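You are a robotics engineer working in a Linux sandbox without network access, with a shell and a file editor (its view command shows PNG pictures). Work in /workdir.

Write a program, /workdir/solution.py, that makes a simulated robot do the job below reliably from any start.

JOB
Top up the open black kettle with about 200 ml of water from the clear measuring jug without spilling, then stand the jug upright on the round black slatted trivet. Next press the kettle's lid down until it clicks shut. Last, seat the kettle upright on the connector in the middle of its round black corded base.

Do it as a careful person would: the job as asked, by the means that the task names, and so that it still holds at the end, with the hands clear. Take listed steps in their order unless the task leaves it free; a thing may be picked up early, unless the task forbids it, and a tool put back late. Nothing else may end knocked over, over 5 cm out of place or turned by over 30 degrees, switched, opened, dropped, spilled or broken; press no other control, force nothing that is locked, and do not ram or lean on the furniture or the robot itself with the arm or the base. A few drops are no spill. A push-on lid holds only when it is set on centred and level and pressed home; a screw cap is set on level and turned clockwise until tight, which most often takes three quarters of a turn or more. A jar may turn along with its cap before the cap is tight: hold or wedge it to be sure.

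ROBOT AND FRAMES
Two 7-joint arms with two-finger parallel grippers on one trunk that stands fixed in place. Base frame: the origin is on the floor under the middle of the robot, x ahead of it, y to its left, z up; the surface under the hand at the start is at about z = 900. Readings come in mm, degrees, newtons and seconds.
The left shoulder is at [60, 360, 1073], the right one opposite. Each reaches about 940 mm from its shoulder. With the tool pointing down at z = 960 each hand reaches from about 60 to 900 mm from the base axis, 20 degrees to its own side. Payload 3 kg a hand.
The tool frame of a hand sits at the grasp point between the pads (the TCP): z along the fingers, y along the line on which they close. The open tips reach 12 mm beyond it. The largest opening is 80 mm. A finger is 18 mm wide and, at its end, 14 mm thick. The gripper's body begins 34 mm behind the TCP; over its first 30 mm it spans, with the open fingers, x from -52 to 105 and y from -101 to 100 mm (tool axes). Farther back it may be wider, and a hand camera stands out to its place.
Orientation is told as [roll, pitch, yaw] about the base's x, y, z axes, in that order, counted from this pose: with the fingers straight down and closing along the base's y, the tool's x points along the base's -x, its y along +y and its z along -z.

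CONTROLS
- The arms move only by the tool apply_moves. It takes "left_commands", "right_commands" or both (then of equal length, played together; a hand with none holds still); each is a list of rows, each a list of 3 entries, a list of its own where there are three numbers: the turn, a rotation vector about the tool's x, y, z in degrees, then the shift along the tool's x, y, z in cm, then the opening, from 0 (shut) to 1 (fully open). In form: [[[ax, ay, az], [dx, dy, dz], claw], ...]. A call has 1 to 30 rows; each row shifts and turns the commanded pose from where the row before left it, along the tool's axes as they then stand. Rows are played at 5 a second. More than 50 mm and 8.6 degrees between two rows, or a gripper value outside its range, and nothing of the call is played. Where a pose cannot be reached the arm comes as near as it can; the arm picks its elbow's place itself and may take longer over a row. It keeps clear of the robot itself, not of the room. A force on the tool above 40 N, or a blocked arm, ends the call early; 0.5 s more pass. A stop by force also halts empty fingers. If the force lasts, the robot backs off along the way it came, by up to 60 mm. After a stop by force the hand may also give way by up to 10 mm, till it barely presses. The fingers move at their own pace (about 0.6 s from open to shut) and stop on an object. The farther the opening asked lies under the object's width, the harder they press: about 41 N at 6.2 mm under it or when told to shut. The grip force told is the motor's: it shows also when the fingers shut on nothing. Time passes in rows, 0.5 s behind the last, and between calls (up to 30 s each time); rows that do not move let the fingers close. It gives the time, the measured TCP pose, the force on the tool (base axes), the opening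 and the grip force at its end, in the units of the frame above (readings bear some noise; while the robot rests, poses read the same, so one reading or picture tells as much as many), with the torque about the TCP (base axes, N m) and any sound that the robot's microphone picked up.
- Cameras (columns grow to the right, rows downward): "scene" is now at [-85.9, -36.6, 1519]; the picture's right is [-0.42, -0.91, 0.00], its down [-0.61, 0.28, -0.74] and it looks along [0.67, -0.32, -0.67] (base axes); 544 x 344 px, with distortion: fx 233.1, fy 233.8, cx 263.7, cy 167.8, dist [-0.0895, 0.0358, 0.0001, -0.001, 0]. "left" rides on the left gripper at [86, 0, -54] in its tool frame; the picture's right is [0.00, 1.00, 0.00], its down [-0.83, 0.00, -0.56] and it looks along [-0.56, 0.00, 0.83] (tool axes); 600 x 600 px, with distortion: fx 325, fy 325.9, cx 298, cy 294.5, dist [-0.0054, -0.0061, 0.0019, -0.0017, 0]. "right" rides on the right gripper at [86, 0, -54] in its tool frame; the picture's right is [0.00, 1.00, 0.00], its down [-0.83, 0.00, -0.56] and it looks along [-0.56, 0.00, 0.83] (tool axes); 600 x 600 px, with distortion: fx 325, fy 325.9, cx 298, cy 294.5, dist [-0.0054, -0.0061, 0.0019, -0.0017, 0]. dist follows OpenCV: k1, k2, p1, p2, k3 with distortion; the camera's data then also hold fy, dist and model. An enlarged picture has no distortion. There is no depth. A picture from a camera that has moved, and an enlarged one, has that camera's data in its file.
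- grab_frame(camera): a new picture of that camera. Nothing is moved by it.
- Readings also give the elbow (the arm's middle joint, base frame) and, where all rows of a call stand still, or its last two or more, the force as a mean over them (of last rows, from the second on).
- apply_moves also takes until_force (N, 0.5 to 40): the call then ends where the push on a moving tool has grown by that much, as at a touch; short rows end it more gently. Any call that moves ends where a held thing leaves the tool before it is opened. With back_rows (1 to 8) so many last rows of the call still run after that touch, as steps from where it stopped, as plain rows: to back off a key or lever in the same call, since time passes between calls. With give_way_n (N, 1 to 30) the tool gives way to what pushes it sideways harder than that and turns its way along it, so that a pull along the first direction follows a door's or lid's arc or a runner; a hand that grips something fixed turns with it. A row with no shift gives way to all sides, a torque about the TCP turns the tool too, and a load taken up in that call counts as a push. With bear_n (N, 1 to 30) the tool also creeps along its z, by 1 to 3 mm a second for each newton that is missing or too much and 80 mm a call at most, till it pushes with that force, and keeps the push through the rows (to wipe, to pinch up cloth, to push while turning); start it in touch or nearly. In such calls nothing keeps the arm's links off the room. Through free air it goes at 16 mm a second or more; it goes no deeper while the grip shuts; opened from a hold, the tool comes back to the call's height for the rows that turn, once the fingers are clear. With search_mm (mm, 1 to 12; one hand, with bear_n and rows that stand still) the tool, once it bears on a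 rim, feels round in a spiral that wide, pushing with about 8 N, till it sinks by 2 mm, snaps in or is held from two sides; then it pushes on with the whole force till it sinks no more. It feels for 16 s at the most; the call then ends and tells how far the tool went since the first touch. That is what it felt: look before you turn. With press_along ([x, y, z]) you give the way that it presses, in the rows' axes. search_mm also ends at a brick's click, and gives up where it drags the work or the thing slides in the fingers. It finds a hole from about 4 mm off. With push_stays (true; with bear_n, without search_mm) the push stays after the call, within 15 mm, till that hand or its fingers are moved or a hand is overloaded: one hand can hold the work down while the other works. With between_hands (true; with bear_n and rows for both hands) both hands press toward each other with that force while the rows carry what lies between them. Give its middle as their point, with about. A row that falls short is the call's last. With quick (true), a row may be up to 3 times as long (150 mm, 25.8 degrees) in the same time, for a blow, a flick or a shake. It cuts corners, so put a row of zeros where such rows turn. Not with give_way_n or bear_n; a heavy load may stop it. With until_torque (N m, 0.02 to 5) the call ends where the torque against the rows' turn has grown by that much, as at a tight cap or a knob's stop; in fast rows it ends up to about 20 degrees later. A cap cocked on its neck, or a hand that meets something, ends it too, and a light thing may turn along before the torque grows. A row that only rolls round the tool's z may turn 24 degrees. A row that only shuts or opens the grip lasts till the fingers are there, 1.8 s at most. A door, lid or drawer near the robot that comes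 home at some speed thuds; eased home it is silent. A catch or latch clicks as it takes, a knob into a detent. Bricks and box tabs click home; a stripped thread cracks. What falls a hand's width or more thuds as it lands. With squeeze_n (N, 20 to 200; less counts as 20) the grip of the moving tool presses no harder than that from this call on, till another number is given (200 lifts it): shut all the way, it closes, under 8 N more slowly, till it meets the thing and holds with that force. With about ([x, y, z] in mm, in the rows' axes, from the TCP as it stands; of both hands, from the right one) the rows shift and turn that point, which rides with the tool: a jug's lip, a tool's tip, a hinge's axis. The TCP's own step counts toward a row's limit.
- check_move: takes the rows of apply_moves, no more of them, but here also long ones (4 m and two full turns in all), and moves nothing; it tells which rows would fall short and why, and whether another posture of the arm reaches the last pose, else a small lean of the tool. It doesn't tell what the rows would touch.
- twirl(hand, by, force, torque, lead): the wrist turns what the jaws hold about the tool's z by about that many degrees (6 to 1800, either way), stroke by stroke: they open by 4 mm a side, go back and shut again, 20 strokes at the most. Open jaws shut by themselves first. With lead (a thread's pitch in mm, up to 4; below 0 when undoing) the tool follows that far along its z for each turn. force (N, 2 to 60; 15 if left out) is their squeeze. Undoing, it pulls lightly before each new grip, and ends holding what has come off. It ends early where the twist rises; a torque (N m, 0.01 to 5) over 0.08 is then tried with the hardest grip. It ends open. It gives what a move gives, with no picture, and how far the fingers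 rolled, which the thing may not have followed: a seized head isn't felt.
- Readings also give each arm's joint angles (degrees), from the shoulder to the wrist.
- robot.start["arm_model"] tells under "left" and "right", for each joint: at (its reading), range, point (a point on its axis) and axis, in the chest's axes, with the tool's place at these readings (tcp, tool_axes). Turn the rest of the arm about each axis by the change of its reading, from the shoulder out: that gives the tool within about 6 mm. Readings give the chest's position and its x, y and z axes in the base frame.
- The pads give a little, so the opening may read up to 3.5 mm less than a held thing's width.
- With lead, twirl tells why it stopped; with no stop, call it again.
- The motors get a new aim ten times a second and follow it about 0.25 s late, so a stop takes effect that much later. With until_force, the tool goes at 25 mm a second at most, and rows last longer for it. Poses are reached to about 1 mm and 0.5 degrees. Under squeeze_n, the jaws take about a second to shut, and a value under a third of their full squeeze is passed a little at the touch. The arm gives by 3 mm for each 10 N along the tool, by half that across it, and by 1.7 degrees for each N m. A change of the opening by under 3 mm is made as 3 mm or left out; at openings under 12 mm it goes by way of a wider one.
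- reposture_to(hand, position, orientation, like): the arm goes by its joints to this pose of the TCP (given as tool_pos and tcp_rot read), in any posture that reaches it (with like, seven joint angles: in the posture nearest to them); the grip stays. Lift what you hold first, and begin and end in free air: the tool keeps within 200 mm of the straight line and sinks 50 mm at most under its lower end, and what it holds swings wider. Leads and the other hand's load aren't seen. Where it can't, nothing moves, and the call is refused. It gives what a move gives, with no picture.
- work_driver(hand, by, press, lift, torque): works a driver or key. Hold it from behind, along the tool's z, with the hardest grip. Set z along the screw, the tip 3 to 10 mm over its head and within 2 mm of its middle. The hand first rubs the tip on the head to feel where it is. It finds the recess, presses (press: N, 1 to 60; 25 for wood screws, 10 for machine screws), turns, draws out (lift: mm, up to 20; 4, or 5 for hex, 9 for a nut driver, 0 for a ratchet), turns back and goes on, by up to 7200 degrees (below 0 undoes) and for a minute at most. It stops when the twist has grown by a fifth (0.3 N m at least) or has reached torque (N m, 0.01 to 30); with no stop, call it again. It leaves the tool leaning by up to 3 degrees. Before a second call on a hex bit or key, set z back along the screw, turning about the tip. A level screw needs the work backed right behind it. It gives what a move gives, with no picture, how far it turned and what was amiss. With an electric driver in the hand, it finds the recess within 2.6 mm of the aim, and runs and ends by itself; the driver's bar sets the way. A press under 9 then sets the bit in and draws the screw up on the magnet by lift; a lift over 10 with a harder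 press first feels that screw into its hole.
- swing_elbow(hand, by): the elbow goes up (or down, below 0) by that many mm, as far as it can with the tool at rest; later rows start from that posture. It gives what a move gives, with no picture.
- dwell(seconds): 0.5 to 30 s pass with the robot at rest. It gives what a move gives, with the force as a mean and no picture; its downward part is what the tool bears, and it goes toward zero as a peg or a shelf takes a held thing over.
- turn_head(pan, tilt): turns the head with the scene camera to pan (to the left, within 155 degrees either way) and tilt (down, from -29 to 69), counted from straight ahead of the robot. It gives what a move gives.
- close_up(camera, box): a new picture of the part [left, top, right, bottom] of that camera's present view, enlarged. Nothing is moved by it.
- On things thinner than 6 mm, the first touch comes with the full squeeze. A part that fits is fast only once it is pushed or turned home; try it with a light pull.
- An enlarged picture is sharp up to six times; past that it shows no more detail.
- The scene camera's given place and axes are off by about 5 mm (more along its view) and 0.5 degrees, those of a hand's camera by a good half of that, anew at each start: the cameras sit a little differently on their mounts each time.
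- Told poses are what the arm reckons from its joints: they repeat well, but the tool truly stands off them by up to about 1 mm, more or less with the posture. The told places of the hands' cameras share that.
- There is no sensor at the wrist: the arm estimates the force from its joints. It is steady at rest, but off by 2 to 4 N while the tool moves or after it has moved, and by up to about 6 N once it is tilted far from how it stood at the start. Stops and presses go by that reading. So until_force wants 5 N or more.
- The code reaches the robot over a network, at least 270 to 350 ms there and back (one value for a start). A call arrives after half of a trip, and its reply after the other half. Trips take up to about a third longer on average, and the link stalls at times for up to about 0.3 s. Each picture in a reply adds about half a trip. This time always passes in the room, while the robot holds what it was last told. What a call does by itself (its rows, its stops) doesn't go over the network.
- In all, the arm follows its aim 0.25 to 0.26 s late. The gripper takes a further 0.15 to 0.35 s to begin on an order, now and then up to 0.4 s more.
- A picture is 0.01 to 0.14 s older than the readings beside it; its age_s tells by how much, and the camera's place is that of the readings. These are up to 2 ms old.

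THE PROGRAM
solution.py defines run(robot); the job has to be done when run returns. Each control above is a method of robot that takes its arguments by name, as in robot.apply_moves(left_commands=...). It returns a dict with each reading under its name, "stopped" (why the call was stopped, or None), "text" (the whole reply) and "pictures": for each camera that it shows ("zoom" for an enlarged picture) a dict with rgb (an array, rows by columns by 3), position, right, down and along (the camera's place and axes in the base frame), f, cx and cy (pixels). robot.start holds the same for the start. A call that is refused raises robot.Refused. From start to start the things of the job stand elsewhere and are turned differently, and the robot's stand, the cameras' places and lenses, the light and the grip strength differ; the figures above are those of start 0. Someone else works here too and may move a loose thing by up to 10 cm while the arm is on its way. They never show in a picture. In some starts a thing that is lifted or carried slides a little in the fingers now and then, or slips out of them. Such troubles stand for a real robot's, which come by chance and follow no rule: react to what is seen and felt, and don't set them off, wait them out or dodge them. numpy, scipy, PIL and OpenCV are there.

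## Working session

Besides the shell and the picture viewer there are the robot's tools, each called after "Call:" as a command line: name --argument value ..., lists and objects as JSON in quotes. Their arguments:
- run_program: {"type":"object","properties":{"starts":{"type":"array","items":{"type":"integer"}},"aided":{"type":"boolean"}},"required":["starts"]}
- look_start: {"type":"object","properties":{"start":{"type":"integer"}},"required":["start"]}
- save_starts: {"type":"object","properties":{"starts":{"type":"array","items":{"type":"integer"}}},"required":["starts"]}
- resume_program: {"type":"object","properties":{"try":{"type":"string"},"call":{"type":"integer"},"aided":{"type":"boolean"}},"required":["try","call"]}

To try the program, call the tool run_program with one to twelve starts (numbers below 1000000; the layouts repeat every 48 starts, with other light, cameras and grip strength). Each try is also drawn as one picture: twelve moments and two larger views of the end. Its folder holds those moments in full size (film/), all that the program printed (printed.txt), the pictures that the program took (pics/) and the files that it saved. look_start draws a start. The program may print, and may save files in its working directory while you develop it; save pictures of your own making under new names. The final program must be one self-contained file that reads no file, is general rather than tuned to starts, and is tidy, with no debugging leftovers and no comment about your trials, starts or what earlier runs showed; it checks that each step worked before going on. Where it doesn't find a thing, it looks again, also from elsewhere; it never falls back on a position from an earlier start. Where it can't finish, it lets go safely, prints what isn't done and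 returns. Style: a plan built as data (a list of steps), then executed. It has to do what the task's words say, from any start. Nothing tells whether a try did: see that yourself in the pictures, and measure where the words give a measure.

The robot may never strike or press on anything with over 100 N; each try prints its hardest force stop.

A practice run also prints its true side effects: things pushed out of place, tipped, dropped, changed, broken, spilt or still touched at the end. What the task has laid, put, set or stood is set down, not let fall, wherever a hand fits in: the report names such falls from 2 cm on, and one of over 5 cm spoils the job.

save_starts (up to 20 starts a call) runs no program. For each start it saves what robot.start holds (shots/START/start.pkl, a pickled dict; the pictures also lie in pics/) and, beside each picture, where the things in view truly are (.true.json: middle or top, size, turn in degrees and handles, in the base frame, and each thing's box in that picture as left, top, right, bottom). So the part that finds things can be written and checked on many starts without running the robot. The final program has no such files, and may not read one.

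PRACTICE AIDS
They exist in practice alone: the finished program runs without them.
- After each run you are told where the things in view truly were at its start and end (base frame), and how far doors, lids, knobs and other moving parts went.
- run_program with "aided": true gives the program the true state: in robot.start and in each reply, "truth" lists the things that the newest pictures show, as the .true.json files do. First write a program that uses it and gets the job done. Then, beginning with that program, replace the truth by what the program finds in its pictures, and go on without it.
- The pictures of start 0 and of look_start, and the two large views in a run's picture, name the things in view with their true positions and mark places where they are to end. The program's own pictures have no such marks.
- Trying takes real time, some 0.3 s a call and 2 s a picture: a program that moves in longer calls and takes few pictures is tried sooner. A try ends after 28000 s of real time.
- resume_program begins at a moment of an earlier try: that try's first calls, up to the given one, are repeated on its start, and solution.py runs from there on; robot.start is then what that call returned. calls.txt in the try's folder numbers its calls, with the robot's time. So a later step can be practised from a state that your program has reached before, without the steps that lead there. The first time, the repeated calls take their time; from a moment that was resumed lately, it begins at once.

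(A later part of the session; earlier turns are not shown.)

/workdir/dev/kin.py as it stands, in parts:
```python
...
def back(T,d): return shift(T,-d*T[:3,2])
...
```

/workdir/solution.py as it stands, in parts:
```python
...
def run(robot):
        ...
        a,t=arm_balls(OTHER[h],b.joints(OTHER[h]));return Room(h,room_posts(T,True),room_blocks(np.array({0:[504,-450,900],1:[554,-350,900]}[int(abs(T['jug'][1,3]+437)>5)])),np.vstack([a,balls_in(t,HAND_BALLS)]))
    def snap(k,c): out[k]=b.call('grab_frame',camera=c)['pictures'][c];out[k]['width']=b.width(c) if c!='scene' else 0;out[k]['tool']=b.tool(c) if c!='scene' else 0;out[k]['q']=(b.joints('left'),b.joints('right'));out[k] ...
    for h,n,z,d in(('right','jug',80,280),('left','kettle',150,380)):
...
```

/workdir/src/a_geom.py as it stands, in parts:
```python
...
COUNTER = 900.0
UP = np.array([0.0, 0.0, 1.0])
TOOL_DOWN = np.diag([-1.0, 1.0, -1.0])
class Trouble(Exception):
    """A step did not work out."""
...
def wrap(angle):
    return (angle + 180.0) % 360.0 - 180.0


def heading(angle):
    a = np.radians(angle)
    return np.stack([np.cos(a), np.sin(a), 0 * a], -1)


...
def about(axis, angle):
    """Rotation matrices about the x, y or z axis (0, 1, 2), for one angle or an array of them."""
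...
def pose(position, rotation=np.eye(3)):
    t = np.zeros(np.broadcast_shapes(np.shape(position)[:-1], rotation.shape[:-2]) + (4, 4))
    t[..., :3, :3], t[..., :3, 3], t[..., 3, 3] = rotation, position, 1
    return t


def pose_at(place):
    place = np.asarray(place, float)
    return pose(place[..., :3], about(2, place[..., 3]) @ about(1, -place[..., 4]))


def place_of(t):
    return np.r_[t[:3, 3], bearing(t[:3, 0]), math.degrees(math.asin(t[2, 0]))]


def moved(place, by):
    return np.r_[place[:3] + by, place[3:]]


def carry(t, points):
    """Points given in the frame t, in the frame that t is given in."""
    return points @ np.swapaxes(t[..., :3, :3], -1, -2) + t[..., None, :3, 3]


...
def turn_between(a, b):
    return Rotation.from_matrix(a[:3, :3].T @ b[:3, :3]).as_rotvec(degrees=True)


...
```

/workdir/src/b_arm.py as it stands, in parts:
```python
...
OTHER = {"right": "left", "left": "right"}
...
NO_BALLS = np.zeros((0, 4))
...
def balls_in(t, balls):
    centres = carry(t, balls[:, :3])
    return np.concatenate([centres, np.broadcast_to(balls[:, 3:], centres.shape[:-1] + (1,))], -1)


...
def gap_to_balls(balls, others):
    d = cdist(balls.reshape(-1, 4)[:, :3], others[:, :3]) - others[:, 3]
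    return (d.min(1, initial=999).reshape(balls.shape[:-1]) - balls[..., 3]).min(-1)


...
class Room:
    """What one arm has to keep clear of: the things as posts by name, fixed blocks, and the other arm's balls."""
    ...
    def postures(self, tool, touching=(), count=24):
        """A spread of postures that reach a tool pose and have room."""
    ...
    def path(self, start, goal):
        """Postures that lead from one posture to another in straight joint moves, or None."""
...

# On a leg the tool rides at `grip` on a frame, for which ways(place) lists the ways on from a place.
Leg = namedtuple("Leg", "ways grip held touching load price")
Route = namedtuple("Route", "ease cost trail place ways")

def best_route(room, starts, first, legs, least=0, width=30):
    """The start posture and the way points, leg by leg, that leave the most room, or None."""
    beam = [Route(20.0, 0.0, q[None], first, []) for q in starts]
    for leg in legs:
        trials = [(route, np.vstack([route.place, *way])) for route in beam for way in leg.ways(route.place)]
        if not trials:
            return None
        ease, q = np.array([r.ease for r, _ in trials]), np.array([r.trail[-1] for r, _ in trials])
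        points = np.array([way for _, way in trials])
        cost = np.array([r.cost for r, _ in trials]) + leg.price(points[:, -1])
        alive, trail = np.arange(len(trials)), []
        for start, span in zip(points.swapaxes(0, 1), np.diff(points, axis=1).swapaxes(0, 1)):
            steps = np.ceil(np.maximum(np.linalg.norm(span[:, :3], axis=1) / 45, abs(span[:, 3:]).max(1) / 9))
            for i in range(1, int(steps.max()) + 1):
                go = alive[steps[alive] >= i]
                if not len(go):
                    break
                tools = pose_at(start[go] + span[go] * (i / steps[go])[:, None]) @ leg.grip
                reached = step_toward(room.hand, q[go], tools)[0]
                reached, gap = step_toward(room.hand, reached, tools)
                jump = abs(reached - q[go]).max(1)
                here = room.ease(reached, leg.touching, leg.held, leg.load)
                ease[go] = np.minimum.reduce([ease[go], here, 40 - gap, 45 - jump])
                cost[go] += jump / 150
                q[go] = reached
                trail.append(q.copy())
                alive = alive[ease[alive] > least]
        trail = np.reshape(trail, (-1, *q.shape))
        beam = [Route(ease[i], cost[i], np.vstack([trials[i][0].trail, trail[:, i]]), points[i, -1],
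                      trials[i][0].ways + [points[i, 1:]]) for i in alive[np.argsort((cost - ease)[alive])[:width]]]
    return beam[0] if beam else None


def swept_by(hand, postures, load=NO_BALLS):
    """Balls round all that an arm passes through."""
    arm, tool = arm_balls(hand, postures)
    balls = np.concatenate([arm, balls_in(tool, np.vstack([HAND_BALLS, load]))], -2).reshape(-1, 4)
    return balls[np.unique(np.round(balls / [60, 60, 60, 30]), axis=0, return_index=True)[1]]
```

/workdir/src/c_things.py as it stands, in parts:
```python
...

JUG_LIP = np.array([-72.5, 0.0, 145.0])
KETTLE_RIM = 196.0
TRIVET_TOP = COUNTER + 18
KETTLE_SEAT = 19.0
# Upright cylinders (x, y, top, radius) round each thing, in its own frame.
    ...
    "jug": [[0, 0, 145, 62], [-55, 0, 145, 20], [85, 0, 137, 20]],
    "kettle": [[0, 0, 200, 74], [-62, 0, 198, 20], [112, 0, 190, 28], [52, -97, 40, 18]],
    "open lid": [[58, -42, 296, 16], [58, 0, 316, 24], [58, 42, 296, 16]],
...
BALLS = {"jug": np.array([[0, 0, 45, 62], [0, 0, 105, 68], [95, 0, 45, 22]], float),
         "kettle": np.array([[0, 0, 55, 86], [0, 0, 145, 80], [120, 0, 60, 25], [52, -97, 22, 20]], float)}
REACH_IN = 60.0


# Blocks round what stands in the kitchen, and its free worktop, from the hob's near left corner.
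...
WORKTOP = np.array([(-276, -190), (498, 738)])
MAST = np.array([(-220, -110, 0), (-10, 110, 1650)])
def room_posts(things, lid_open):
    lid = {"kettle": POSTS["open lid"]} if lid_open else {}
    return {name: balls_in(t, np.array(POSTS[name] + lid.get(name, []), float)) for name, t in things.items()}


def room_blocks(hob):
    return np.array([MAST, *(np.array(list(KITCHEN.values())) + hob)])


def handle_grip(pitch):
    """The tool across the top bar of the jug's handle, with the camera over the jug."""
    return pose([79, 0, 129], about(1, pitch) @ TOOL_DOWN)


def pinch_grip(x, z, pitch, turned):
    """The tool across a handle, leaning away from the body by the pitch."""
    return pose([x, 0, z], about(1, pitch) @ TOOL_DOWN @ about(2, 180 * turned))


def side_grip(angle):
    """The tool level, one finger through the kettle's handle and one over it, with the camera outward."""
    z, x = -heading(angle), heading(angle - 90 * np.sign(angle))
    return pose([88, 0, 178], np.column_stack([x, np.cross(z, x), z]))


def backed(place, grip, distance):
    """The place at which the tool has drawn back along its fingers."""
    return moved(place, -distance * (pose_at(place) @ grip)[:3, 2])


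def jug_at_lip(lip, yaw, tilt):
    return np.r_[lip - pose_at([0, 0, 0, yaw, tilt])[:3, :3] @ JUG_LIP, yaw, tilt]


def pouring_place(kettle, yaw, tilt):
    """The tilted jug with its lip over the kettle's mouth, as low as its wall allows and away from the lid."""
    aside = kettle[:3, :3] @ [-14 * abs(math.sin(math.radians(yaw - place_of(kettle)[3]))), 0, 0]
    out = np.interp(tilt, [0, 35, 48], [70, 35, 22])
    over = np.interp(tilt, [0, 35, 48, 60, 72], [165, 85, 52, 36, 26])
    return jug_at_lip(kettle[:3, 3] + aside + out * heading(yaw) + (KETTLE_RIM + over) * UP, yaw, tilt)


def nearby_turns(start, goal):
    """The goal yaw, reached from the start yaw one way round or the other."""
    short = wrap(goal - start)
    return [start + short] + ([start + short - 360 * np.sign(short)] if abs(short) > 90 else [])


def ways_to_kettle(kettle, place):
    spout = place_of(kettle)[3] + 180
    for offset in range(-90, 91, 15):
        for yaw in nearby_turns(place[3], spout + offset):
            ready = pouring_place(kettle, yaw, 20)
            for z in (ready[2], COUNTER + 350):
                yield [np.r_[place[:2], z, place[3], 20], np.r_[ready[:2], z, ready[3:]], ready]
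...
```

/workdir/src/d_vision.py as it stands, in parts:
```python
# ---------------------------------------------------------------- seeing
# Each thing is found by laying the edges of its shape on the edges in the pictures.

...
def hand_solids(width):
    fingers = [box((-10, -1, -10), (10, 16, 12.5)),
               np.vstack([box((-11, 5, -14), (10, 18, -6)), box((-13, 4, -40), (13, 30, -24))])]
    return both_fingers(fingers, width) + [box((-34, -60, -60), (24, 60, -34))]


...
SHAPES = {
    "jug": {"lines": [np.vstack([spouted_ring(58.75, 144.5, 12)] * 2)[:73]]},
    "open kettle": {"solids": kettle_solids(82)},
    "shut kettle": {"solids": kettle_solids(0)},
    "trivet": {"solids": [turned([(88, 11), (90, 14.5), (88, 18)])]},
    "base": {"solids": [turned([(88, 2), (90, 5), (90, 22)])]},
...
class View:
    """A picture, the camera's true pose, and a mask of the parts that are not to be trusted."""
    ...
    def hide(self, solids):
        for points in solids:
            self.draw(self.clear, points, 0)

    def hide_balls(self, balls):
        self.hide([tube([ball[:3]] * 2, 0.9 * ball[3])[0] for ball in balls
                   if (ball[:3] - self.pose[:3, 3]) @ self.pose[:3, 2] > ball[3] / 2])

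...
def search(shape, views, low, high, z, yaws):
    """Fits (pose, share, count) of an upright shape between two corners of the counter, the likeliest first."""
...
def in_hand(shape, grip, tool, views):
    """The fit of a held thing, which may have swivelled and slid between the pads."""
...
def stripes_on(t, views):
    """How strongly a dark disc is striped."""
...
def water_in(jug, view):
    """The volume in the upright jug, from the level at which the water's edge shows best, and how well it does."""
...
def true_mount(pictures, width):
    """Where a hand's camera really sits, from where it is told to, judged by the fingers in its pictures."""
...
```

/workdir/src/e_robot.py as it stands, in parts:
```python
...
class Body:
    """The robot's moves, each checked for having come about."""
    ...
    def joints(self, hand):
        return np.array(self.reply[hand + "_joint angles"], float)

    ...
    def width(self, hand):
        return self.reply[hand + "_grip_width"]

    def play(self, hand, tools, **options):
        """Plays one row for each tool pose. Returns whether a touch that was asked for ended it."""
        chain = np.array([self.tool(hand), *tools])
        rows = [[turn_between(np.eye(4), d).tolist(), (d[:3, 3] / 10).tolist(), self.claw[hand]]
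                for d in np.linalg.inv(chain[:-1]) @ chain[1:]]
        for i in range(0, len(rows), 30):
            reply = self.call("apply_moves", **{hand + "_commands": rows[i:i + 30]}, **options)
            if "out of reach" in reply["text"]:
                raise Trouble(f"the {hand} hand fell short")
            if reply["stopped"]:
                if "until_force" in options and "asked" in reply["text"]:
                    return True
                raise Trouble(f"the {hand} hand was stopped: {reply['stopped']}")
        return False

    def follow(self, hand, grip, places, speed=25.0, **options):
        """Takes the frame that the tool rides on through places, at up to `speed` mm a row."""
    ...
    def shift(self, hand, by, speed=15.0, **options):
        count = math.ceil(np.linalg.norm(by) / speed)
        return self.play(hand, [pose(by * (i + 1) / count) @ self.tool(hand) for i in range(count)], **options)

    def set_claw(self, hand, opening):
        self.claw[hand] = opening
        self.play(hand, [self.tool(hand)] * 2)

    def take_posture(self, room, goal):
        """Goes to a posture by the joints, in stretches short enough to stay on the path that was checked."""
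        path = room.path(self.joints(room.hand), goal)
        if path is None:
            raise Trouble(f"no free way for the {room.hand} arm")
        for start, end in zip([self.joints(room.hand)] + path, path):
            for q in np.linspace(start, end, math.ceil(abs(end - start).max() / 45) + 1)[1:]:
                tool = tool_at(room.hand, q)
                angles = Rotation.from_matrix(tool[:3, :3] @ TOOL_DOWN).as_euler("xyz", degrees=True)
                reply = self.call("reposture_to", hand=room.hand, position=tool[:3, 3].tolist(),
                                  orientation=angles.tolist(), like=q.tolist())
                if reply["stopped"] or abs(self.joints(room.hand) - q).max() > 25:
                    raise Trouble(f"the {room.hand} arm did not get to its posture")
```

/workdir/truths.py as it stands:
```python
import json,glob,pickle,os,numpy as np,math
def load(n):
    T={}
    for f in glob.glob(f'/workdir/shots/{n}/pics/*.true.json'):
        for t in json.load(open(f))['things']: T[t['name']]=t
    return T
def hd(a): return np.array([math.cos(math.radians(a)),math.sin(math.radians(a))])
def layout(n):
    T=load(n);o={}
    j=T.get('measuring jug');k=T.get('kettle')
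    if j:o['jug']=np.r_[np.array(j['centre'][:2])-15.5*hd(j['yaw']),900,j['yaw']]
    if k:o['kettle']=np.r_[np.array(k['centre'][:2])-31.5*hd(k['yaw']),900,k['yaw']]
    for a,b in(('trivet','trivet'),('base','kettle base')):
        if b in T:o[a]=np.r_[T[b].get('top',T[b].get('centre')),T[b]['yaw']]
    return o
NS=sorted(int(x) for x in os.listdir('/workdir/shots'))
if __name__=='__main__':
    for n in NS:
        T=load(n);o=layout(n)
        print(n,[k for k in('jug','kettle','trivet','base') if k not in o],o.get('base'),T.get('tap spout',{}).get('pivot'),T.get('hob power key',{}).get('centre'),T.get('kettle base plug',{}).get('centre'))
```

```bash
cd /workdir; python3 - <<'E'
s=open('src/b_arm.py').read()
s=s.replace("beam = [Route(20.0, 0.0, q[None], first, []) for q in starts]","beam = [Route(20.0, 0.0, [q[None]], first, []) for q in starts]")
s=s.replace("np.array([r.trail[-1] for r, _ in trials])","np.array([r.trail[-1][-1] for r, _ in trials])")
s=s.replace("alive, trail = np.arange(len(trials)), []","alive, trail = np.arange(len(trials)), [q.copy()]")
s=s.replace("trail = np.reshape(trail, (-1, *q.shape))","trail = np.array(trail)")
s=s.replace("np.vstack([trials[i][0].trail, trail[:, i]])","trials[i][0].trail + [trail[:, i]]")
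s=s.replace('''# On a leg the tool rides at `grip` on a frame, for which ways(place) lists the ways on from a place.
''','''# On a leg the tool rides at `grip` on a frame, for which ways(place) lists the ways on from a place.
# A route's trail holds its start posture and then the postures passed on each leg.
''')
open('src/b_arm.py','w').write(s)
s=open('src/c_things.py').read()
s=s.replace("JUG_LIP = np.array([-72.5, 0.0, 145.0])","JUG_LIP = np.array([-71.0, 0.0, 145.0])").replace("KETTLE_SEAT = 19.0","KETTLE_SEAT = COUNTER + 19")
s=s.replace("[112, 0, 190, 28], [52, -97, 40, 18]]","[112, 0, 190, 28], [56, -97, 30, 18]]").replace("[52, -97, 22, 20]","[56, -97, 22, 20]")
i=s.index('def handle_grip')
s=s[:i]+'''def pinch_grip(x, z, pitch, turned):
    """The tool across a handle, leaning away from the body, with its camera over the body or turned outward."""
    return pose([x, 0, z], about(1, pitch) @ TOOL_DOWN @ about(2, 180 * turned))


def side_grip(angle):
    """The tool level, one finger through the kettle's handle and one over it, with the camera outward."""
    z, x = -heading(angle), heading(angle - 90 * np.sign(angle))
    return pose([88, 0, 179], np.column_stack([x, np.cross(z, x), z]))


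POURING_GRIP = pinch_grip(77, 129, 35, False)
CARRYING_GRIPS = [side_grip(angle) for angle in (-55, 55, -70, 70)]
SLIDING_GRIPS = {
    "jug": [pinch_grip(x, 129, pitch, turned) for x, pitch in ((79, 0), (77, 35)) for turned in (False, True)],
    "kettle": CARRYING_GRIPS[:2] + [pinch_grip(115, 168, 45, True), pinch_grip(110, 173, 25, True)],
}
# Where each thing is easy to work with: least x, y, yaw, and the room that it needs behind the counter's edge.
HANDY = {"jug": (380, -280, 15, 110), "kettle": (400, 50, 105, 120)}


def backed(place, grip, distance):
    """The place at which the tool has drawn back along its fingers."""
    return moved(place, -distance * (pose_at(place) @ grip)[:3, 2])


def pouring_place(kettle, yaw, tilt):
    """The tilted jug with its lip over the kettle's mouth, as low as its wall allows and away from the lid."""
    aside = kettle[:3, :3] @ [-14 * abs(math.sin(math.radians(yaw - place_of(kettle)[3]))), 0, 0]
    out = np.interp(tilt, [0, 35, 48], [70, 35, 22])
    over = np.interp(tilt, [0, 35, 48, 60, 72], [165, 85, 52, 36, 26])
    lip = kettle[:3, 3] + aside + out * heading(yaw) + (KETTLE_RIM + over) * UP
    return np.r_[lip - pose_at([0, 0, 0, yaw, tilt])[:3, :3] @ JUG_LIP, yaw, tilt]


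def nearby_turns(start, goal):
    """The goal yaw, reached from the start yaw one way round or the other."""
    short = wrap(goal - start)
    return [start + short] + ([start + short - 360 * np.sign(short)] if abs(short) > 90 else [])


def ways_to_kettle(kettle, place):
    spout = place_of(kettle)[3] + 180
    for offset in range(-90, 91, 15):
        for yaw in nearby_turns(place[3], spout + offset):
            ready = pouring_place(kettle, yaw, 20)
            for z in (ready[2], COUNTER + 350):
                yield [np.r_[place[:2], z, place[3], 20], np.r_[ready[:2], z, ready[3:]], ready]


def ways_over(spot, place):
    """Ways up, across and down to a spot, where the jug may face anywhere."""
    for turn in range(-180, 181, 20):
        for z in (max(place[2], spot[2]), COUNTER + 200, COUNTER + 350):
            yield [np.r_[place[:2], z, place[3:]], np.r_[spot[:2], z, place[3] + turn, 0], np.r_[spot, place[3] + turn, 0]]


def ways_across(spot, place):
    """Low ways to a spot, where the kettle may face anywhere."""
    for turn in range(-240, 241, 12):
        goal = np.r_[spot, place[3] + turn, 0]
        for way, turned in ((0.5, 0.5), (0.3, 0.8), (0.7, 0.3)):
            yield [place + (goal - place) * [way, way, 1, turned, 1], goal]


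def handy_place(name, hob):
    x, y, yaw, margin = HANDY[name]
    return np.array([max(x, hob[0] + WORKTOP[0, 0] + margin), y, COUNTER, yaw, 0])


def awkwardness(name, hob, places):
    off = places - handy_place(name, hob)
    turn = np.maximum(abs(wrap(off[..., 3])) - {"jug": 50, "kettle": 12}[name], 0)
    return np.maximum(np.linalg.norm(off[..., :2], axis=-1) - 40, 0) / 12 + turn / 4


def ways_to_handy(name, hob, place):
    handy = handy_place(name, hob)
    spots = [handy[:2] + by for by in ((0, 0), (0, 70), (0, -70), (60, 0))] + [(handy[:2] + place[:2]) / 2, place[:2]]
    for spot in spots:
        for turn in range(-240, 241, 20):
            yield [np.r_[spot, place[2], place[3] + turn, 0]]


def leg(ways, grip, held=None, touching=(), loaded=True, price=lambda places: 0):
    balls = BALLS[held] if held and loaded else NO_BALLS
    return Leg(ways, grip, held, touching, balls_in(np.linalg.inv(grip), balls), price)


def taking_legs(name, grip, lift):
    return [leg(lambda p: [[backed(p, grip, -REACH_IN)]], grip, touching=[name]),
            leg(lambda p: [[moved(p, lift * UP)]], grip, name, loaded=False)]


def leaving_leg(name, grip, drop):
    return leg(lambda p: [[moved(p, -drop * UP), backed(moved(p, -drop * UP), grip, REACH_IN)]], grip, name, loaded=False)


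def sliding_legs(name, hob, grip):
    return [leg(lambda p: ways_to_handy(name, hob, p), grip, name, price=lambda p: awkwardness(name, hob, p)),
            leaving_leg(name, grip, 0)]


def pouring_legs(things, grip):
    kettle = things["kettle"]
    return [leg(lambda p: ways_to_kettle(kettle, p), grip, "jug"),
            leg(lambda p: [[pouring_place(kettle, p[3], tilt) for tilt in (35, 48, 60, 80, 48, 20)]], grip, "jug",
                loaded=False),
            leg(lambda p: ways_over(things["jug"][:3, 3] + HOVER * UP, p), grip, "jug"),
            *trivet_legs(things, grip)]


def trivet_legs(things, grip):
    spot = np.r_[things["trivet"][:2, 3], TRIVET_TOP + HOVER]
    return [leg(lambda p: ways_over(spot, p), grip, "jug", ["trivet"]), leaving_leg("jug", grip, HOVER)]


def seating_legs(things, grip):
    spot = np.r_[things["base"][:2, 3], KETTLE_SEAT + HOVER]
    return [leg(lambda p: ways_across(spot, p), grip, "kettle", ["base"]), leaving_leg("kettle", grip, HOVER)]


'''
s=s.replace("REACH_IN = 60.0\n","REACH_IN = 60.0\nHOVER = 40.0\n")
open('src/c_things.py','w').write(s)
E
cat > src/f_job.py <<'E'
# ---------------------------------------------------------------- the job

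Approach = namedtuple("Approach", "hand grip route")
REST = np.array([-40.0, -25, 0, 110, 0, 95, 0])
ALL_TURNS = range(0, 360, 20)
SURE = {"jug": 0.62, "kettle": 0.62, "trivet": 0.6, "base": 0.6}


class Job:
    """What is known of the scene, and the moves that the steps are made of."""

    def __init__(self, robot):
        self.body = Body(robot)
        self.mounts, self.things = {}, {}
        self.hob = None
        self.lid_open = True
        self.hand = self.grip = self.held = None
        self.first_fill = self.fill = None

    # Looking

    def view(self, hand):
        view = View(self.body.call("grab_frame", camera=hand)["pictures"][hand], self.mounts[hand])
        view.hide([carry(self.body.tool(hand), solid) for solid in hand_solids(self.body.width(hand))])
        view.hide_balls(self.arm(OTHER[hand]))
        return view

    def shape(self, name):
        return SHAPES[name if name != "kettle" else "open kettle" if self.lid_open else "shut kettle"]

    def find(self, name, views, low, high, z=COUNTER):
        """The pose of a thing that stands between two corners of the counter, or None."""
        disc = name in ("trivet", "base")
        for t, share, count in search(self.shape(name), views, low, high, z, [0] if disc else ALL_TURNS):
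            if share > SURE[name] and count > 40 and not (disc and (stripes_on(t, views) > 0.06) != (name == "trivet")):
                return t
        return None

    def locate(self, name, hands):
        """Looks for a thing round where it was last seen. Returns how far from there it is."""
        was = self.things[name]
        t = self.find(name, [self.view(hand) for hand in hands], was[:2, 3] - 120, was[:2, 3] + 120, was[2, 3])
        if t is None:
            raise Trouble(f"the {name} is not where it was")
        self.things[name] = t
        return np.linalg.norm(carry(t, [[0, 0, 0], [60, 0, 0]] * np.ones(3)) - carry(was, np.array([[0, 0, 0], [60, 0, 0]])),
                              axis=1).max()

    def watch(self, hand, name, clear_of=NO_BALLS, screen=NO_BALLS):
        """Takes a hand to where its camera has a good view of a thing."""
        other = self.arm(OTHER[hand])
        room = self.room(hand, np.vstack([other, clear_of]))
        height, slopes = {"jug": (100, [55, 70, 88]), "kettle": (130, [35, 55])}.get(name, (20, [40, 60, 80]))
        lookouts = room.lookouts(self.body.joints(hand), name, self.things[name][:3, 3] + height * UP,
                                 [330, 450, 600], slopes, screen if len(screen) else other)
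        for goal in lookouts[:10]:
            if self.body.take_posture(self.room(hand, other), goal):
                return
        self.rest(hand)

    def feel_grip(self, hands):
        """Measures how the held thing lies in the fingers. Returns the views that it went by."""
        views = [self.view(hand) for hand in hands]
        tool = self.body.tool(self.hand)
        t, share, _ = in_hand(self.shape(self.held), self.grip, tool, views)
        if share < 0.4 or self.body.width(self.hand) < 8:
            raise Trouble(f"the {self.held} is not in the hand")
        self.grip = np.linalg.inv(t) @ tool
        return views

    # Planning

    def arm(self, hand):
        return swept_by(hand, self.body.joints(hand)[None])

    def room(self, hand, other_arm=NO_BALLS, things=None):
        things = things or {name: t for name, t in self.things.items() if name != self.held}
        if self.held and self.hand != hand:
            things = {**things, self.held: self.load()}
        return Room(hand, room_posts(things, self.lid_open), room_blocks(self.hob), other_arm)

    def load(self):
        return self.body.tool(self.hand) @ np.linalg.inv(self.grip)

    def approach(self, name, hands, grips, legs_for, lift, things=None, least=0):
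        """The hand, grip and route that suit best to take a thing and go on by the legs for that grip, or None."""
        things, found = things or self.things, []
        for hand in hands:
            room = self.room(hand, things=things)
            for grip in grips:
                first = backed(place_of(things[name]), grip, REACH_IN)
                route = best_route(room, room.postures(pose_at(first) @ grip, [name]), first,
                                   taking_legs(name, grip, lift) + legs_for(grip), least)
                if route:
                    found.append(Approach(hand, grip, route))
        return max(found, key=lambda a: a.route.ease - a.route.cost, default=None)

    def for_pouring(self, things, least=0):
        return self.approach("jug", ["right"], [POURING_GRIP], lambda grip: pouring_legs(things, grip), HOVER, things, least)

    def for_seating(self, least=0):
        return self.approach("kettle", ["left"], CARRYING_GRIPS, lambda grip: seating_legs(self.things, grip), HOVER,
                             least=least)

    # Moving

    def rest(self, hand):
        if not self.body.take_posture(self.room(hand, self.arm(OTHER[hand])), REST):
            raise Trouble(f"no free way for the {hand} arm")

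    def make_way(self, hand, swept):
        """Gets the other arm out of the way of this one."""
        if gap_to_balls(self.arm(OTHER[hand]), swept) < 30:
            self.rest(OTHER[hand])

    def go(self, hand, route, legs):
        """Brings an arm to the start of a route, with the other one clear of its first legs."""
        self.make_way(hand, swept_by(hand, np.vstack(route.trail[:legs + 1])))
        for _ in range(2):
            if self.body.take_posture(self.room(hand, self.arm(OTHER[hand])), route.trail[0][0]):
                return
            self.rest(OTHER[hand])
        raise Trouble(f"no free way for the {hand} arm")

    def take(self, name, approach, lift):
        """Grips a thing by its handle, after a last look at it, and lifts it a little."""
        if approach is None:
            raise Trouble(f"the {name} is out of reach")
        hand, grip, route = approach
        self.body.set_claw(hand, 0.7)
        self.go(hand, route, 2)
        self.watch(OTHER[hand], name, swept_by(hand, np.vstack(route.trail[:3])))
        if self.locate(name, [hand, OTHER[hand]]) > 15:
            raise Trouble(f"the {name} has been moved")
        place = place_of(self.things[name])
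        self.hand, self.grip = hand, grip
        self.body.follow(hand, grip, [backed(place, grip, REACH_IN - 10), place], 15)
        self.body.set_claw(hand, 0.0)
        if not 12 < self.body.width(hand) < 32:
            raise Trouble(f"the fingers missed the {name}'s handle")
        self.held = name
        self.body.follow(hand, grip, [moved(place, lift * UP)], 8)

    def advance(self, legs, watching=None, speed=25.0):
        """Follows the first of the legs, by the way that suits the rest. The other hand may watch a thing meanwhile."""
        route = best_route(self.room(self.hand), [self.body.joints(self.hand)], place_of(self.load()), legs, -6)
        if route is None:
            raise Trouble(f"no free way with the {self.held}")
        swept = swept_by(self.hand, np.vstack(route.trail[:3]), legs[0].load)
        if watching:
            self.watch(OTHER[self.hand], watching, swept, swept_by(self.hand, route.trail[1][-1:], legs[0].load))
        self.make_way(self.hand, swept)
        self.body.follow(self.hand, self.grip, route.ways[0], speed)

    def level(self):
        self.body.follow(self.hand, self.grip, [place_of(self.load()) * [1, 1, 1, 1, 0]], 10)

    def let_go(self):
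        """Opens the fingers and draws them back."""
        if self.held:
            place = place_of(self.load())
            self.things[self.held] = pose_at([*place[:2], self.things[self.held][2, 3], place[3], 0])
        hand, self.hand, self.held = self.hand, None, None
        self.body.set_claw(hand, 0.7)
        self.body.shift(hand, -REACH_IN * self.body.tool(hand)[:3, 2])

    def look_at(self, name):
        """Finds a thing anew, from close by."""
        hand = "left" if self.things[name][1, 3] > -50 else "right"
        self.watch(hand, name)
        self.locate(name, [hand])

    def slide(self, name):
        """Slides a thing over the counter toward where it is handy."""
        approach = self.approach(name, ["left", "right"], SLIDING_GRIPS[name],
                                 lambda grip: sliding_legs(name, self.hob, grip), 0)
        self.take(name, approach, 5)
        self.advance(sliding_legs(name, self.hob, self.grip), speed=15)
        self.body.shift(self.hand, -5 * UP, 3)
        self.let_go()
        self.look_at(name)


E
cat > src/g_steps.py <<'E'
# ---------------------------------------------------------------- the steps

SURVEYS = [{"right": (340, -290, 1400), "left": (370, 150, 1430)},
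           {"right": (400, -150, 1420), "left": (500, 330, 1420)},
           {"right": (330, -420, 1380), "left": (430, 40, 1440)}]
# Until the hob is found: the counter with all that may stand on it, and wherever the hood may hang.
UNKNOWN_KITCHEN = np.array([MAST, [(150, -2000, 0), (2000, 2000, 1220)], [(520, -2000, 1620), (2000, -330, 3000)]])


def survey(job):
    body = job.body
    for survey_places in SURVEYS:
        views = []
        for hand, place in survey_places.items():
            room = Room(hand, {}, UNKNOWN_KITCHEN, job.arm(OTHER[hand]))
            goals = room.postures(pose(place, about(1, 12) @ TOOL_DOWN))
            body.take_posture(room, min(goals, key=lambda q: np.linalg.norm(q - body.joints(hand)), default=body.joints(hand)))
        for hand in survey_places:
            if hand not in job.mounts:
                picture = body.call("grab_frame", camera=hand)["pictures"][hand]
                job.mounts[hand] = true_mount([picture, body.robot.start["pictures"][hand]], body.width(hand))[0]
            views.append(job.view(hand))
        if job.hob is None:
            hob, share, _ = search(SHAPES["hob"], views, (340, -600), (760, -100), COUNTER, [0])[0]
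            job.hob = hob[:3, 3] if share > 0.6 else None
        if job.hob is None:
            continue
        for name in ("kettle", "jug", "trivet", "base"):
            if name not in job.things:
                t = job.find(name, views, *(WORKTOP + job.hob[:2]))
                if t is not None:
                    job.things[name] = t
        if len(job.things) == 4:
            return
    raise Trouble("not all things were found")


def arrange_for_pouring(job):
    for _ in range(5):
        if job.for_pouring(job.things, 4):
            return
        awkward = awkwardness("kettle", job.hob, place_of(job.things["kettle"]))
        with_handy_jug = {**job.things, "jug": pose_at(handy_place("jug", job.hob))}
        job.slide("jug" if awkward < 3 or job.for_pouring(with_handy_jug, 4) else "kettle")


def gauge(job):
    """The water in the jug that is held over the counter."""
    job.feel_grip([job.hand])
    job.level()
    job.body.call("dwell", seconds=2)
    view = job.feel_grip([job.hand])[0]
    volume, clearness = water_in(job.load(), view)
    if clearness < 0.1:
        raise Trouble("the water level is not to be seen")
    return volume


def tip_jug(job, tilt):
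    kettle, yaw = job.things["kettle"], place_of(job.load())[3]

    def tip(tilts, speed):
        job.body.follow(job.hand, job.grip, [pouring_place(kettle, yaw, t) for t in tilts], speed)

    tip([20, 35, 46], 20)
    job.feel_grip([job.hand])
    tip(np.linspace(48, tilt, 6), 4)
    job.body.call("dwell", seconds=4)
    job.feel_grip([job.hand])
    print("tilt", tilt, place_of(job.load())[4].round(2))
    tip([60, 48], 15)
    job.body.call("dwell", seconds=1)
    tip([35, 20], 20)


def pour(job):
    job.take("jug", job.for_pouring(job.things), HOVER)
    job.fill = job.first_fill = gauge(job)
    for tilt in TILTS:
        job.advance(pouring_legs(job.things, job.grip), "kettle")
        while job.locate("kettle", ["left"]) > 15:
            job.advance(pouring_legs(job.things, job.grip), "kettle")
        tip_jug(job, tilt)
        job.advance(pouring_legs(job.things, job.grip)[2:])
        job.fill = gauge(job)
        print("fill", job.first_fill, job.fill)


def stand_jug(job):
    job.advance(trivet_legs(job.things, job.grip), "trivet")
    while job.locate("trivet", ["left"]) > 15:
        job.advance(trivet_legs(job.things, job.grip), "trivet")
    job.feel_grip([job.hand])
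    place = np.r_[job.things["trivet"][:2, 3], TRIVET_TOP, place_of(job.load())[3], 0]
    job.body.follow(job.hand, job.grip, [moved(place, 15 * UP)], 10)
    job.body.follow(job.hand, job.grip, [moved(place, -1.5 * UP)], 3)
    job.things["jug"] = pose_at(place)
    job.let_go()
    job.locate("jug", ["right"])
    if math.dist(job.things["jug"][:2, 3], place[:2]) > 20:
        raise Trouble("the jug is not in the middle of the trivet")


def lid_legs(kettle):
    """Down behind the open lid, forward over the mouth to swing it down, and down on its knob."""
    def through(*points):
        return leg(lambda p: [[np.r_[point, p[3:]] for point in carry(kettle, np.array(points, float))]],
                   pose([0, 0, 0], TOOL_DOWN), touching=["kettle"])

    return [through((105, 0, 306)), through((60, 0, 306), (25, 0, 300), (-12, 0, 275)),
            through((-12, 0, 226)), through((-12, 0, 310))]


def shut_lid(job):
    body, grip, found = job.body, pose([0, 0, 0], TOOL_DOWN), []
    above = carry(job.things["kettle"], np.array([[105.0, 0, 360]]))[0]
    for hand in OTHER:
        room = job.room(hand)
        for yaw in range(0, 360, 45):
            first = np.r_[above, yaw, 0]
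            route = best_route(room, room.postures(pose_at(first) @ grip, ["kettle"], 4), first, lid_legs(job.things["kettle"]))
            if route:
                found.append(Approach(hand, grip, route))
    if not found:
        raise Trouble("the lid is out of reach")
    hand, _, route = max(found, key=lambda a: a.route.ease - 0.003 * np.linalg.norm(a.route.trail[0] - body.joints(a.hand)))
    job.go(hand, route, 4)
    job.watch(OTHER[hand], "kettle", swept_by(hand, np.vstack(route.trail)))
    if job.locate("kettle", [OTHER[hand]]) > 15:
        raise Trouble("the kettle has been moved")
    body.set_claw(hand, 0.0)
    down, swing, press, up = (next(iter(part.ways(route.place))) for part in lid_legs(job.things["kettle"]))
    body.follow(hand, grip, down, 15)
    body.follow(hand, grip, swing, 6)
    body.call("dwell", seconds=1)
    pressed = body.follow(hand, grip, press, 4, until_force=10)
    height = body.tool(hand)[2, 3] - COUNTER
    print("lid", pressed, height)
    body.follow(hand, grip, up, 15)
    body.set_claw(hand, 0.7)
    job.lid_open = not pressed or height > 243
    if job.lid_open:
        raise Trouble("the lid did not shut")


def arrange_for_seating(job):
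    job.look_at("base")
    job.look_at("kettle")
    for _ in range(3):
        if job.for_seating(4):
            return
        job.slide("kettle")


def seat_kettle(job):
    body = job.body
    job.take("kettle", job.for_seating(), HOVER)
    job.feel_grip(["left", "right"])
    job.level()
    job.advance(seating_legs(job.things, job.grip), "base")
    job.locate("base", ["right"])
    job.feel_grip(["left", "right"])
    place = np.r_[job.things["base"][:2, 3], KETTLE_SEAT, place_of(job.load())[3], 0]
    body.follow(job.hand, job.grip, [moved(place, 20 * UP)], 10)
    job.feel_grip(["left", "right"])
    body.follow(job.hand, job.grip, [moved(place, 18 * UP), moved(place, -5 * UP)], 3)
    job.feel_grip(["left", "right"])
    job.things["kettle"] = pose_at(place)
    job.let_go()
    job.locate("kettle", ["left", "right"])


def clear_hands(job):
    for hand in OTHER:
        job.rest(hand)


PLAN = [
    ("find the jug, kettle, trivet and base", survey),
    ("bring jug and kettle within reach", arrange_for_pouring),
    ("pour 200 ml into the kettle", pour),
    ("stand the jug on the trivet", stand_jug),
    ("press the lid shut", shut_lid),
    ("bring the kettle within reach", arrange_for_seating),
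    ("seat the kettle on its base", seat_kettle),
    ("take the hands clear", clear_hands),
]


def run(robot):
    job = Job(robot)
    for i, (what, step) in enumerate(PLAN):
        try:
            step(job)
        except Trouble as trouble:
            print(f"{what}: {trouble}")
            return
E
python3 - <<'E'
s=open('/workdir/src/e_robot.py').read()
s=s.replace('''        """Goes to a posture by the joints, in stretches short enough to stay on the path that was checked."""''','''        """Goes to a posture, in stretches short enough to stay on the checked path. Returns whether there is one."""''')
s=s.replace('''            raise Trouble(f"no free way for the {room.hand} arm")''','''            return False''')
s=s.replace('''                    raise Trouble(f"the {room.hand} arm did not get to its posture")
''','''                    raise Trouble(f"the {room.hand} arm did not get to its posture")
        return True
''')
open('/workdir/src/e_robot.py','w').write(s)
E
cat > src/z_debug.py <<'E'


# ---- dev only
import pickle,time as _time
np.set_printoptions(suppress=True,precision=1,linewidth=200)
LOG=open('log.txt','w');DATA=[];_J=[]
def note(*a): print(*a,file=LOG,flush=True)
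def true_things(r):
    T={t['name']:t for t in r.get('truth',[])};o={}
    for n,k,off in(('jug','measuring jug',15.5),('kettle','kettle',31.5)):
        if k in T: o[n]=np.r_[np.array(T[k]['centre'][:2])-off*heading(T[k]['yaw'])[:2],T[k]['foot_top_z'][0],T[k]['yaw'],T[k]['tilt']]
    for n,k in(('trivet','trivet'),('base','kettle base')):
        if k in T: o[n]=np.r_[T[k].get('top',T[k].get('centre')),0,0]
    return o
TRUTH={}
_call=Body.call
def call(self,name,**a):
    r=_call(self,name,**a)
    if name=='grab_frame': TRUTH.update(true_things(r))
    elif r.get('stopped') or 'heard' in r['text'] or 'out of reach' in r['text']: note('   !',name,r.get('stopped'),[l[:200] for l in r['text'].split('\n') if 'heard' in l or 'reach' in l])
    if name=='reposture_to':
        d=self.joints(a['hand'])-a['like']
        if abs(d).max()>8: note('   ! posture off',np.array(a['like']),d)
    CALLS[0]+=1
    return r
CALLS=[0];Body.call=call
def logged(name,fmt):
    f=globals()[name]
    def g(*a,**k):
        r=f(*a,**k);fmt(r,*a,**k);return r
    globals()[name]=g
def shname(sh): return next((k for k,v in SHAPES.items() if v is sh),'?')
def f_search(r,sh,views,*a):
    n=shname(sh).split()[-1];note('  search',shname(sh),' | '.join('%s %.2f %d'%(place_of(t)[[0,1,3]],s,c) for t,s,c in r[:2]),'err',(place_of(r[0][0])-TRUTH[n])[[0,1,3]] if n in TRUTH else '')
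    keep('search',shname(sh),views,r[0][0])
def f_hand(r,sh,grip,tool,views):
    n=shname(sh).split()[-1];d=np.linalg.inv(grip)@np.linalg.inv(r[0])@tool
    note('  in_hand',n,place_of(r[0]),'roll %.1f'%math.degrees(math.asin(r[0][2,1])),'%.2f %d'%r[1:],'moved',np.r_[d[:3,3],turn_between(np.eye(4),d)],'true',TRUTH.get(n))
    keep('hand',shname(sh),views,r[0],grip,tool)
def keep(kind,sh,views,t,*more):
    DATA.append((kind,sh,[dict(v.__dict__,rgb=cv2.imencode('.jpg',v.rgb.astype(np.uint8),[1,97])[1],light=None,clear=cv2.imencode('.png',v.clear)[1]) for v in views],t,*more));note('     #%d call %d'%(len(DATA)-1,CALLS[0]))
logged('search',f_search);logged('in_hand',f_hand)
logged('water_in',lambda r,j,v:note('  water %.0f %.2f'%r))
def method(name,fmt):
    f=getattr(Job,name)
    def g(self,*a,**k):
        t=_time.time();r=f(self,*a,**k);fmt(self,r,_time.time()-t,*a,**k);return r
    setattr(Job,name,g)
method('approach',lambda s,r,t,name,*a,**k:note('  approach',name,'%.1fs'%t,None if r is None else (r.hand,r.grip[:3,3].tolist(),r.grip[:3,2].round(1).tolist(),'ease %.1f cost %.1f'%(r.route.ease,r.route.cost),r.route.place.round().tolist())))
method('take',lambda s,r,t,name,*a:note('  took',name,s.body.width(s.hand),s.body.reply[s.hand+'_grasp_force']))
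method('advance',lambda s,r,t,*a,**k:note('  advanced',place_of(s.load()),s.body.joints(s.hand).round(),'w',s.body.width(s.hand)))
method('watch',lambda s,r,t,h,n,*a:note('  watch',h,n,s.body.tool(h)[:3,3].round(),'%.1fs'%t))
def wrapstep(what,step):
    def g(job):
        _J[:]=[job];note('==',what,'t',job.body.reply['t'],'call',CALLS[0])
        try: return step(job)
        except Trouble as e: note('TROUBLE',e,'call',CALLS[0]);raise
    return what,g
PLAN[:]=[wrapstep(*p) for p in PLAN]
_run=run
def run(robot):
    try: _run(robot)
    finally: pickle.dump(DATA,open('data.pkl','wb'));note('end t',_J[0].body.reply['t'])
E
cat > build.sh <<'E'
#!/bin/sh
cd /workdir; cat src/a_geom.py src/b_arm.py src/c_things.py src/d_vision.py src/e_robot.py src/f_job.py src/g_steps.py "$@" > solution.py; python3 -m py_compile solution.py
E
chmod +x build.sh; echo "TILTS=[64,68,72,75]" > /tmp/x.py; ./build.sh src/z_debug.py /tmp/x.py
cat > toff.py <<'E'
import time,sys,json
for f in('a_geom','b_arm','c_things','d_vision','e_robot','f_job','g_steps'): exec(open(f'/workdir/src/{f}.py').read())
from truths import layout,NS
np.set_printoptions(suppress=True,precision=0,linewidth=200)
H=json.load(open('hobs.json'))
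def job_of(n):
    j=Job(type('R',(),{'start':{}}));j.things={k:pose_at([v[0],v[1],900,v[3],0]) for k,v in layout(n).items()};j.hob=np.array(H[str(n)]);return j
def simslide(j,name):
    a=j.approach(name,["left","right"],SLIDING_GRIPS[name],lambda g:sliding_legs(name,j.hob,g),0)
    if a is None: j.log+=f' {name}:NONE';raise Trouble
    p=a.route.ways[2][-1];j.things[name]=pose_at(p);j.log+=f' {name}:{a.hand[0]}{[i for i,g in enumerate(SLIDING_GRIPS[name]) if g is a.grip][0]} e{a.route.ease:.0f}{p[[0,1,3]]}'
Job.slide=simslide;Job.look_at=lambda s,n:None
if __name__=='__main__':
  for n in ([int(x) for x in sys.argv[1:]] or NS):
    j=job_of(n);j.log='';t=time.time()
    try:
        arrange_for_pouring(j);a=j.for_pouring(j.things);j.log+=' POUR %s'%(a and round(a.route.ease))
        if a: j.things['jug']=pose_at(a.route.ways[-1][0])
        j.lid_open=False;arrange_for_seating(j);a=j.for_seating();j.log+=' SEAT %s'%(a and round(a.route.ease))
    except Trouble: pass
    print(n,j.log,'%.0fs'%(time.time()-t),flush=True)
E
export OMP_NUM_THREADS=1; (python3 toff.py $(seq 0 18) 20 21 22 23 > /tmp/o1 &  python3 toff.py $(seq 24 47) > /tmp/o2; wait); cat /tmp/o1 /tmp/o2
```

```text
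0  jug:r3 e20[ 380. -280.  -27.] POUR 14 SEAT 15 7s
1  kettle:l0 e11[400.  50. 109.] POUR 9 SEAT 15 7s
2  POUR 8 SEAT 12 2s
3  jug:l1 e20[ 380. -280.   51.] POUR 9 kettle:l3 e19[460.  50. 103.] SEAT 15 9s
4  jug:l1 e20[ 386. -280. -296.] POUR 9 SEAT 10 7s
5  kettle:l0 e12[400. 120.  97.] POUR 9 SEAT 12 6s
6  kettle:NONE 1s
7  kettle:r1 e12[400.  50. 101.] POUR 5 SEAT 15 7s
8  kettle:l2 e13[460.  50.  95.] POUR 5 SEAT 15 5s
9  jug:l0 e20[ 352. -284. -254.] POUR 14 SEAT 15 6s
10  jug:r0 e20[ 386. -280.   50.] POUR 9 SEAT 15 7s
11  POUR 9 SEAT 15 4s
12  jug:l1 e20[ 380. -210.   57.] POUR 9 kettle:r3 e7[400.  50. 117.] kettle:l0 e12[400.  50. 117.] kettle:l0 e12[400.  50. 117.] SEAT 4 10s
13  jug:l1 e20[ 336. -264.  -19.] POUR 9 kettle:l3 e19[400.  50.  90.] SEAT 13 11s
14  kettle:l2 e16[460.  50. 101.] jug:r1 e13[ 386. -280.  -22.] POUR 9 SEAT 15 7s
15  kettle:l0 e12[400.  50. 102.] POUR 9 SEAT 10 7s
16  POUR 9 kettle:l3 e18[400.  50.  96.] kettle:l3 e18[400.  50.  96.] kettle:l3 e18[400.  50.  96.] SEAT 3 13s
17  jug:l0 e20[ 380. -210.  -20.] POUR 8 kettle:l3 e4[400.  50. 117.] kettle:l0 e12[400.  50. 117.] kettle:l0 e12[400.  50. 117.] SEAT None 9s
18  POUR 9 kettle:l3 e19[396.  16.  95.] kettle:l3 e19[396.  16.  95.] kettle:l3 e19[396.  16.  95.] SEAT 3 11s
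20  POUR 5 SEAT 15 3s
21  POUR 5 kettle:l3 e19[460.  50.  99.] SEAT 9 6s
22  POUR 5 kettle:l3 e19[436.  46.  87.] SEAT 15 5s
23  jug:r1 e15[ 380. -350.  -24.] POUR 13 SEAT 4 6s
24  POUR 9 kettle:l3 e16[448.  37.  94.] kettle:l3 e19[424.  44.  94.] kettle:l3 e19[424.  44.  94.] SEAT 3 12s
25  kettle:r1 e12[426.  21. 112.] POUR 9 SEAT 12 6s
26  jug:r2 e20[ 396. -317.   63.] jug:l3 e20[ 396. -317.   63.] jug:l3 e20[ 396. -317.   63.] jug:l3 e20[ 396. -317.   63.] jug:l3 e20[ 396. -317.   63.] POUR None SEAT 15 23s
27  POUR 5 SEAT 15 3s
28  POUR 9 SEAT 15 3s
29  POUR 9 SEAT 15 4s
30  POUR 9 kettle:l3 e19[460.  50.  99.] SEAT 15 7s
31  POUR 9 kettle:r3 e19[356.  38.  99.] kettle:r3 e19[378.  44.  99.] kettle:r3 e19[378.  44.  99.] SEAT 3 11s
32  POUR 9 SEAT 7 3s
33  kettle:l2 e9[446.  50. 100.] jug:r0 e3[ 436. -280.   41.] POUR 5 SEAT 15 9s
34  jug:r0 e1[ 380. -280.   56.] jug:r0 e7[ 380. -280.   56.] jug:r0 e7[ 380. -280.   56.] jug:r0 e7[ 380. -280.   56.] jug:r0 e7[ 380. -280.   56.] POUR 1 kettle:l3 e12[400.  50. 100.] SEAT 11 15s
35  kettle:l2 e15[452.  32.  99.] POUR 9 SEAT 15 7s
36  jug:r0 e20[ 380. -350.   37.] POUR 5 SEAT 8 5s
37  kettle:l0 e12[496.  50. 111.] jug:r3 e17[ 486. -210.  -28.] jug:r0 e20[ 486. -245.  -28.] jug:r0 e20[ 486. -245.  -28.] jug:r0 e20[ 486. -245.  -28.] POUR 2 SEAT 5 22s
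38  POUR 11 SEAT 15 3s
39  kettle:r3 e9[400. -20. 106.] POUR 10 SEAT 15 8s
40  POUR 14 SEAT 9 4s
41  jug:r0 e20[ 380. -280.   48.] POUR 5 SEAT 4 5s
42  POUR 5 SEAT 13 4s
43  POUR 13 kettle:r3 e17[ 400.   50. -198.] kettle:r1 e12[400.  50. 102.] kettle:l3 e15[400.  50. 102.] SEAT 1 9s
44  kettle:r3 e9[400.  50.  99.] jug:r1 e2[ 380. -280.  -25.] POUR 9 SEAT 9 6s
45  POUR 14 kettle:l3 e12[375.  98.  92.] SEAT 4 5s
46  jug:l0 e20[ 364. -262.  -12.] POUR 5 kettle:r3 e16[380.  66. 102.] kettle:r3 e16[380.  66. 102.] kettle:r3 e16[380.  66. 102.] SEAT 2 9s
47  jug:l0 e14[ 306. -263.  -29.] POUR 9 SEAT 15 6s
```

Call:
run_program --starts '[2]' --aided true

```text
start 2: the program ran to its end; ended at 289 s after 103 calls; force stops 0; side effects: none; picture: runs/015_start2/film.png
truly, at the start (base frame, mm): measuring jug middle [425.0, -373.0, 972.0], turned 88.0 degrees; kettle middle [406.0, 174.0, 998.0], turned -146.0 degrees; trivet top [532.0, -110.0, 918.0], turned -74.0 degrees; kettle lid middle [388.0, 161.0, 1156.0], turned to 81.8 degrees (shut 0.0, open 82.0); kettle base top [887.0, 298.0, 917.0], turned -36.0 degrees; tap spout middle [662.0, 590.0, 1172.0], turned to 0.0 degrees (shut 0.0, open 60.0)
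truly, at the end (base frame, mm): measuring jug middle [529.0, -118.0, 990.0], turned -95.0 degrees; kettle middle [405.0, 172.0, 998.0], turned -149.0 degrees; kettle lid middle [386.0, 160.0, 1156.0], turned to 82.0 degrees (shut 0.0, open 82.0); kettle base top [887.0, 298.0, 917.0], turned -36.0 degrees; trivet middle [532.0, -110.0, 909.0], turned -74.0 degrees; egg middle [834.0, -21.0, 929.0], turned 86.0 degrees; hob power key middle [524.0, -440.0, 905.0], slid to -0.0 (shut 0.0, open 2.0); egg dish middle [835.0, -40.0, 934.0], turned -90.0 degrees; egg middle [840.0, -61.0, 928.0], turned -127.0 degrees; minus key middle [524.0, -485.0, 905.0], slid to -0.0 (shut 0.0, open 2.0); lid middle [930.0, 80.0, 1031.0], turned -78.0 degrees; single cream carton middle [930.0, 80.0, 966.0], turned -78.0 degrees; top drawer unit drawer middle [540.0, -100.0, 777.0], slid to 0.0 (shut 0.0, open 635.0); plus key middle [524.0, -525.0, 905.0], slid to -0.0 (shut 0.0, open 2.0); kettle base middle [887.0, 298.0, 911.0], turned -86.0 degrees; kettle switch middle [335.0, 242.0, 922.0], turned to 0.0 degrees (shut 0.0, open 14.0)
truly, parts that move: kettle lid turns from 0 (shut) to 82 (open) degrees: 81.8 at the start, 81.8 to 82 on the way, 82 at the end; tap spout turns from 0 (shut) to 60 (open) degrees: 0 at the start, 0 to 0 on the way, 0 at the end; hob power key slides from 0 (shut) to 2 (open) mm: -0 at the start, -0 to -0 on the way, -0 at the end; minus key slides from 0 (shut) to 2 (open) mm: -0 at the start, -0 to -0 on the way, -0 at the end; plus key slides from 0 (shut) to 2 (open) mm: -0 at the start, -0 to -0 on the way, -0 at the end; top drawer unit drawer slides from 0 (shut) to 635 (open) mm: 0 at the start, 0 to 0 on the way, 0 at the end; left zone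 key slides from 0 (shut) to 2 (open) mm: -0 at the start, -0 to -0 on the way, -0 at the end; tap lever turns from 0 (shut) to 40 (open) degrees: 0 at the start, 0 to 0 on the way, 0 at the end
tilt 64 63.38
fill 259.50782881264684 160.67454841022234
tilt 68 68.25
fill 259.50782881264684 68.96173355159073
tilt 72 71.87
fill 259.50782881264684 160.67454841022234
tilt 75 74.26
fill 259.50782881264684 37.878290793061026
stand the jug on the trivet: the jug is not where it was
```

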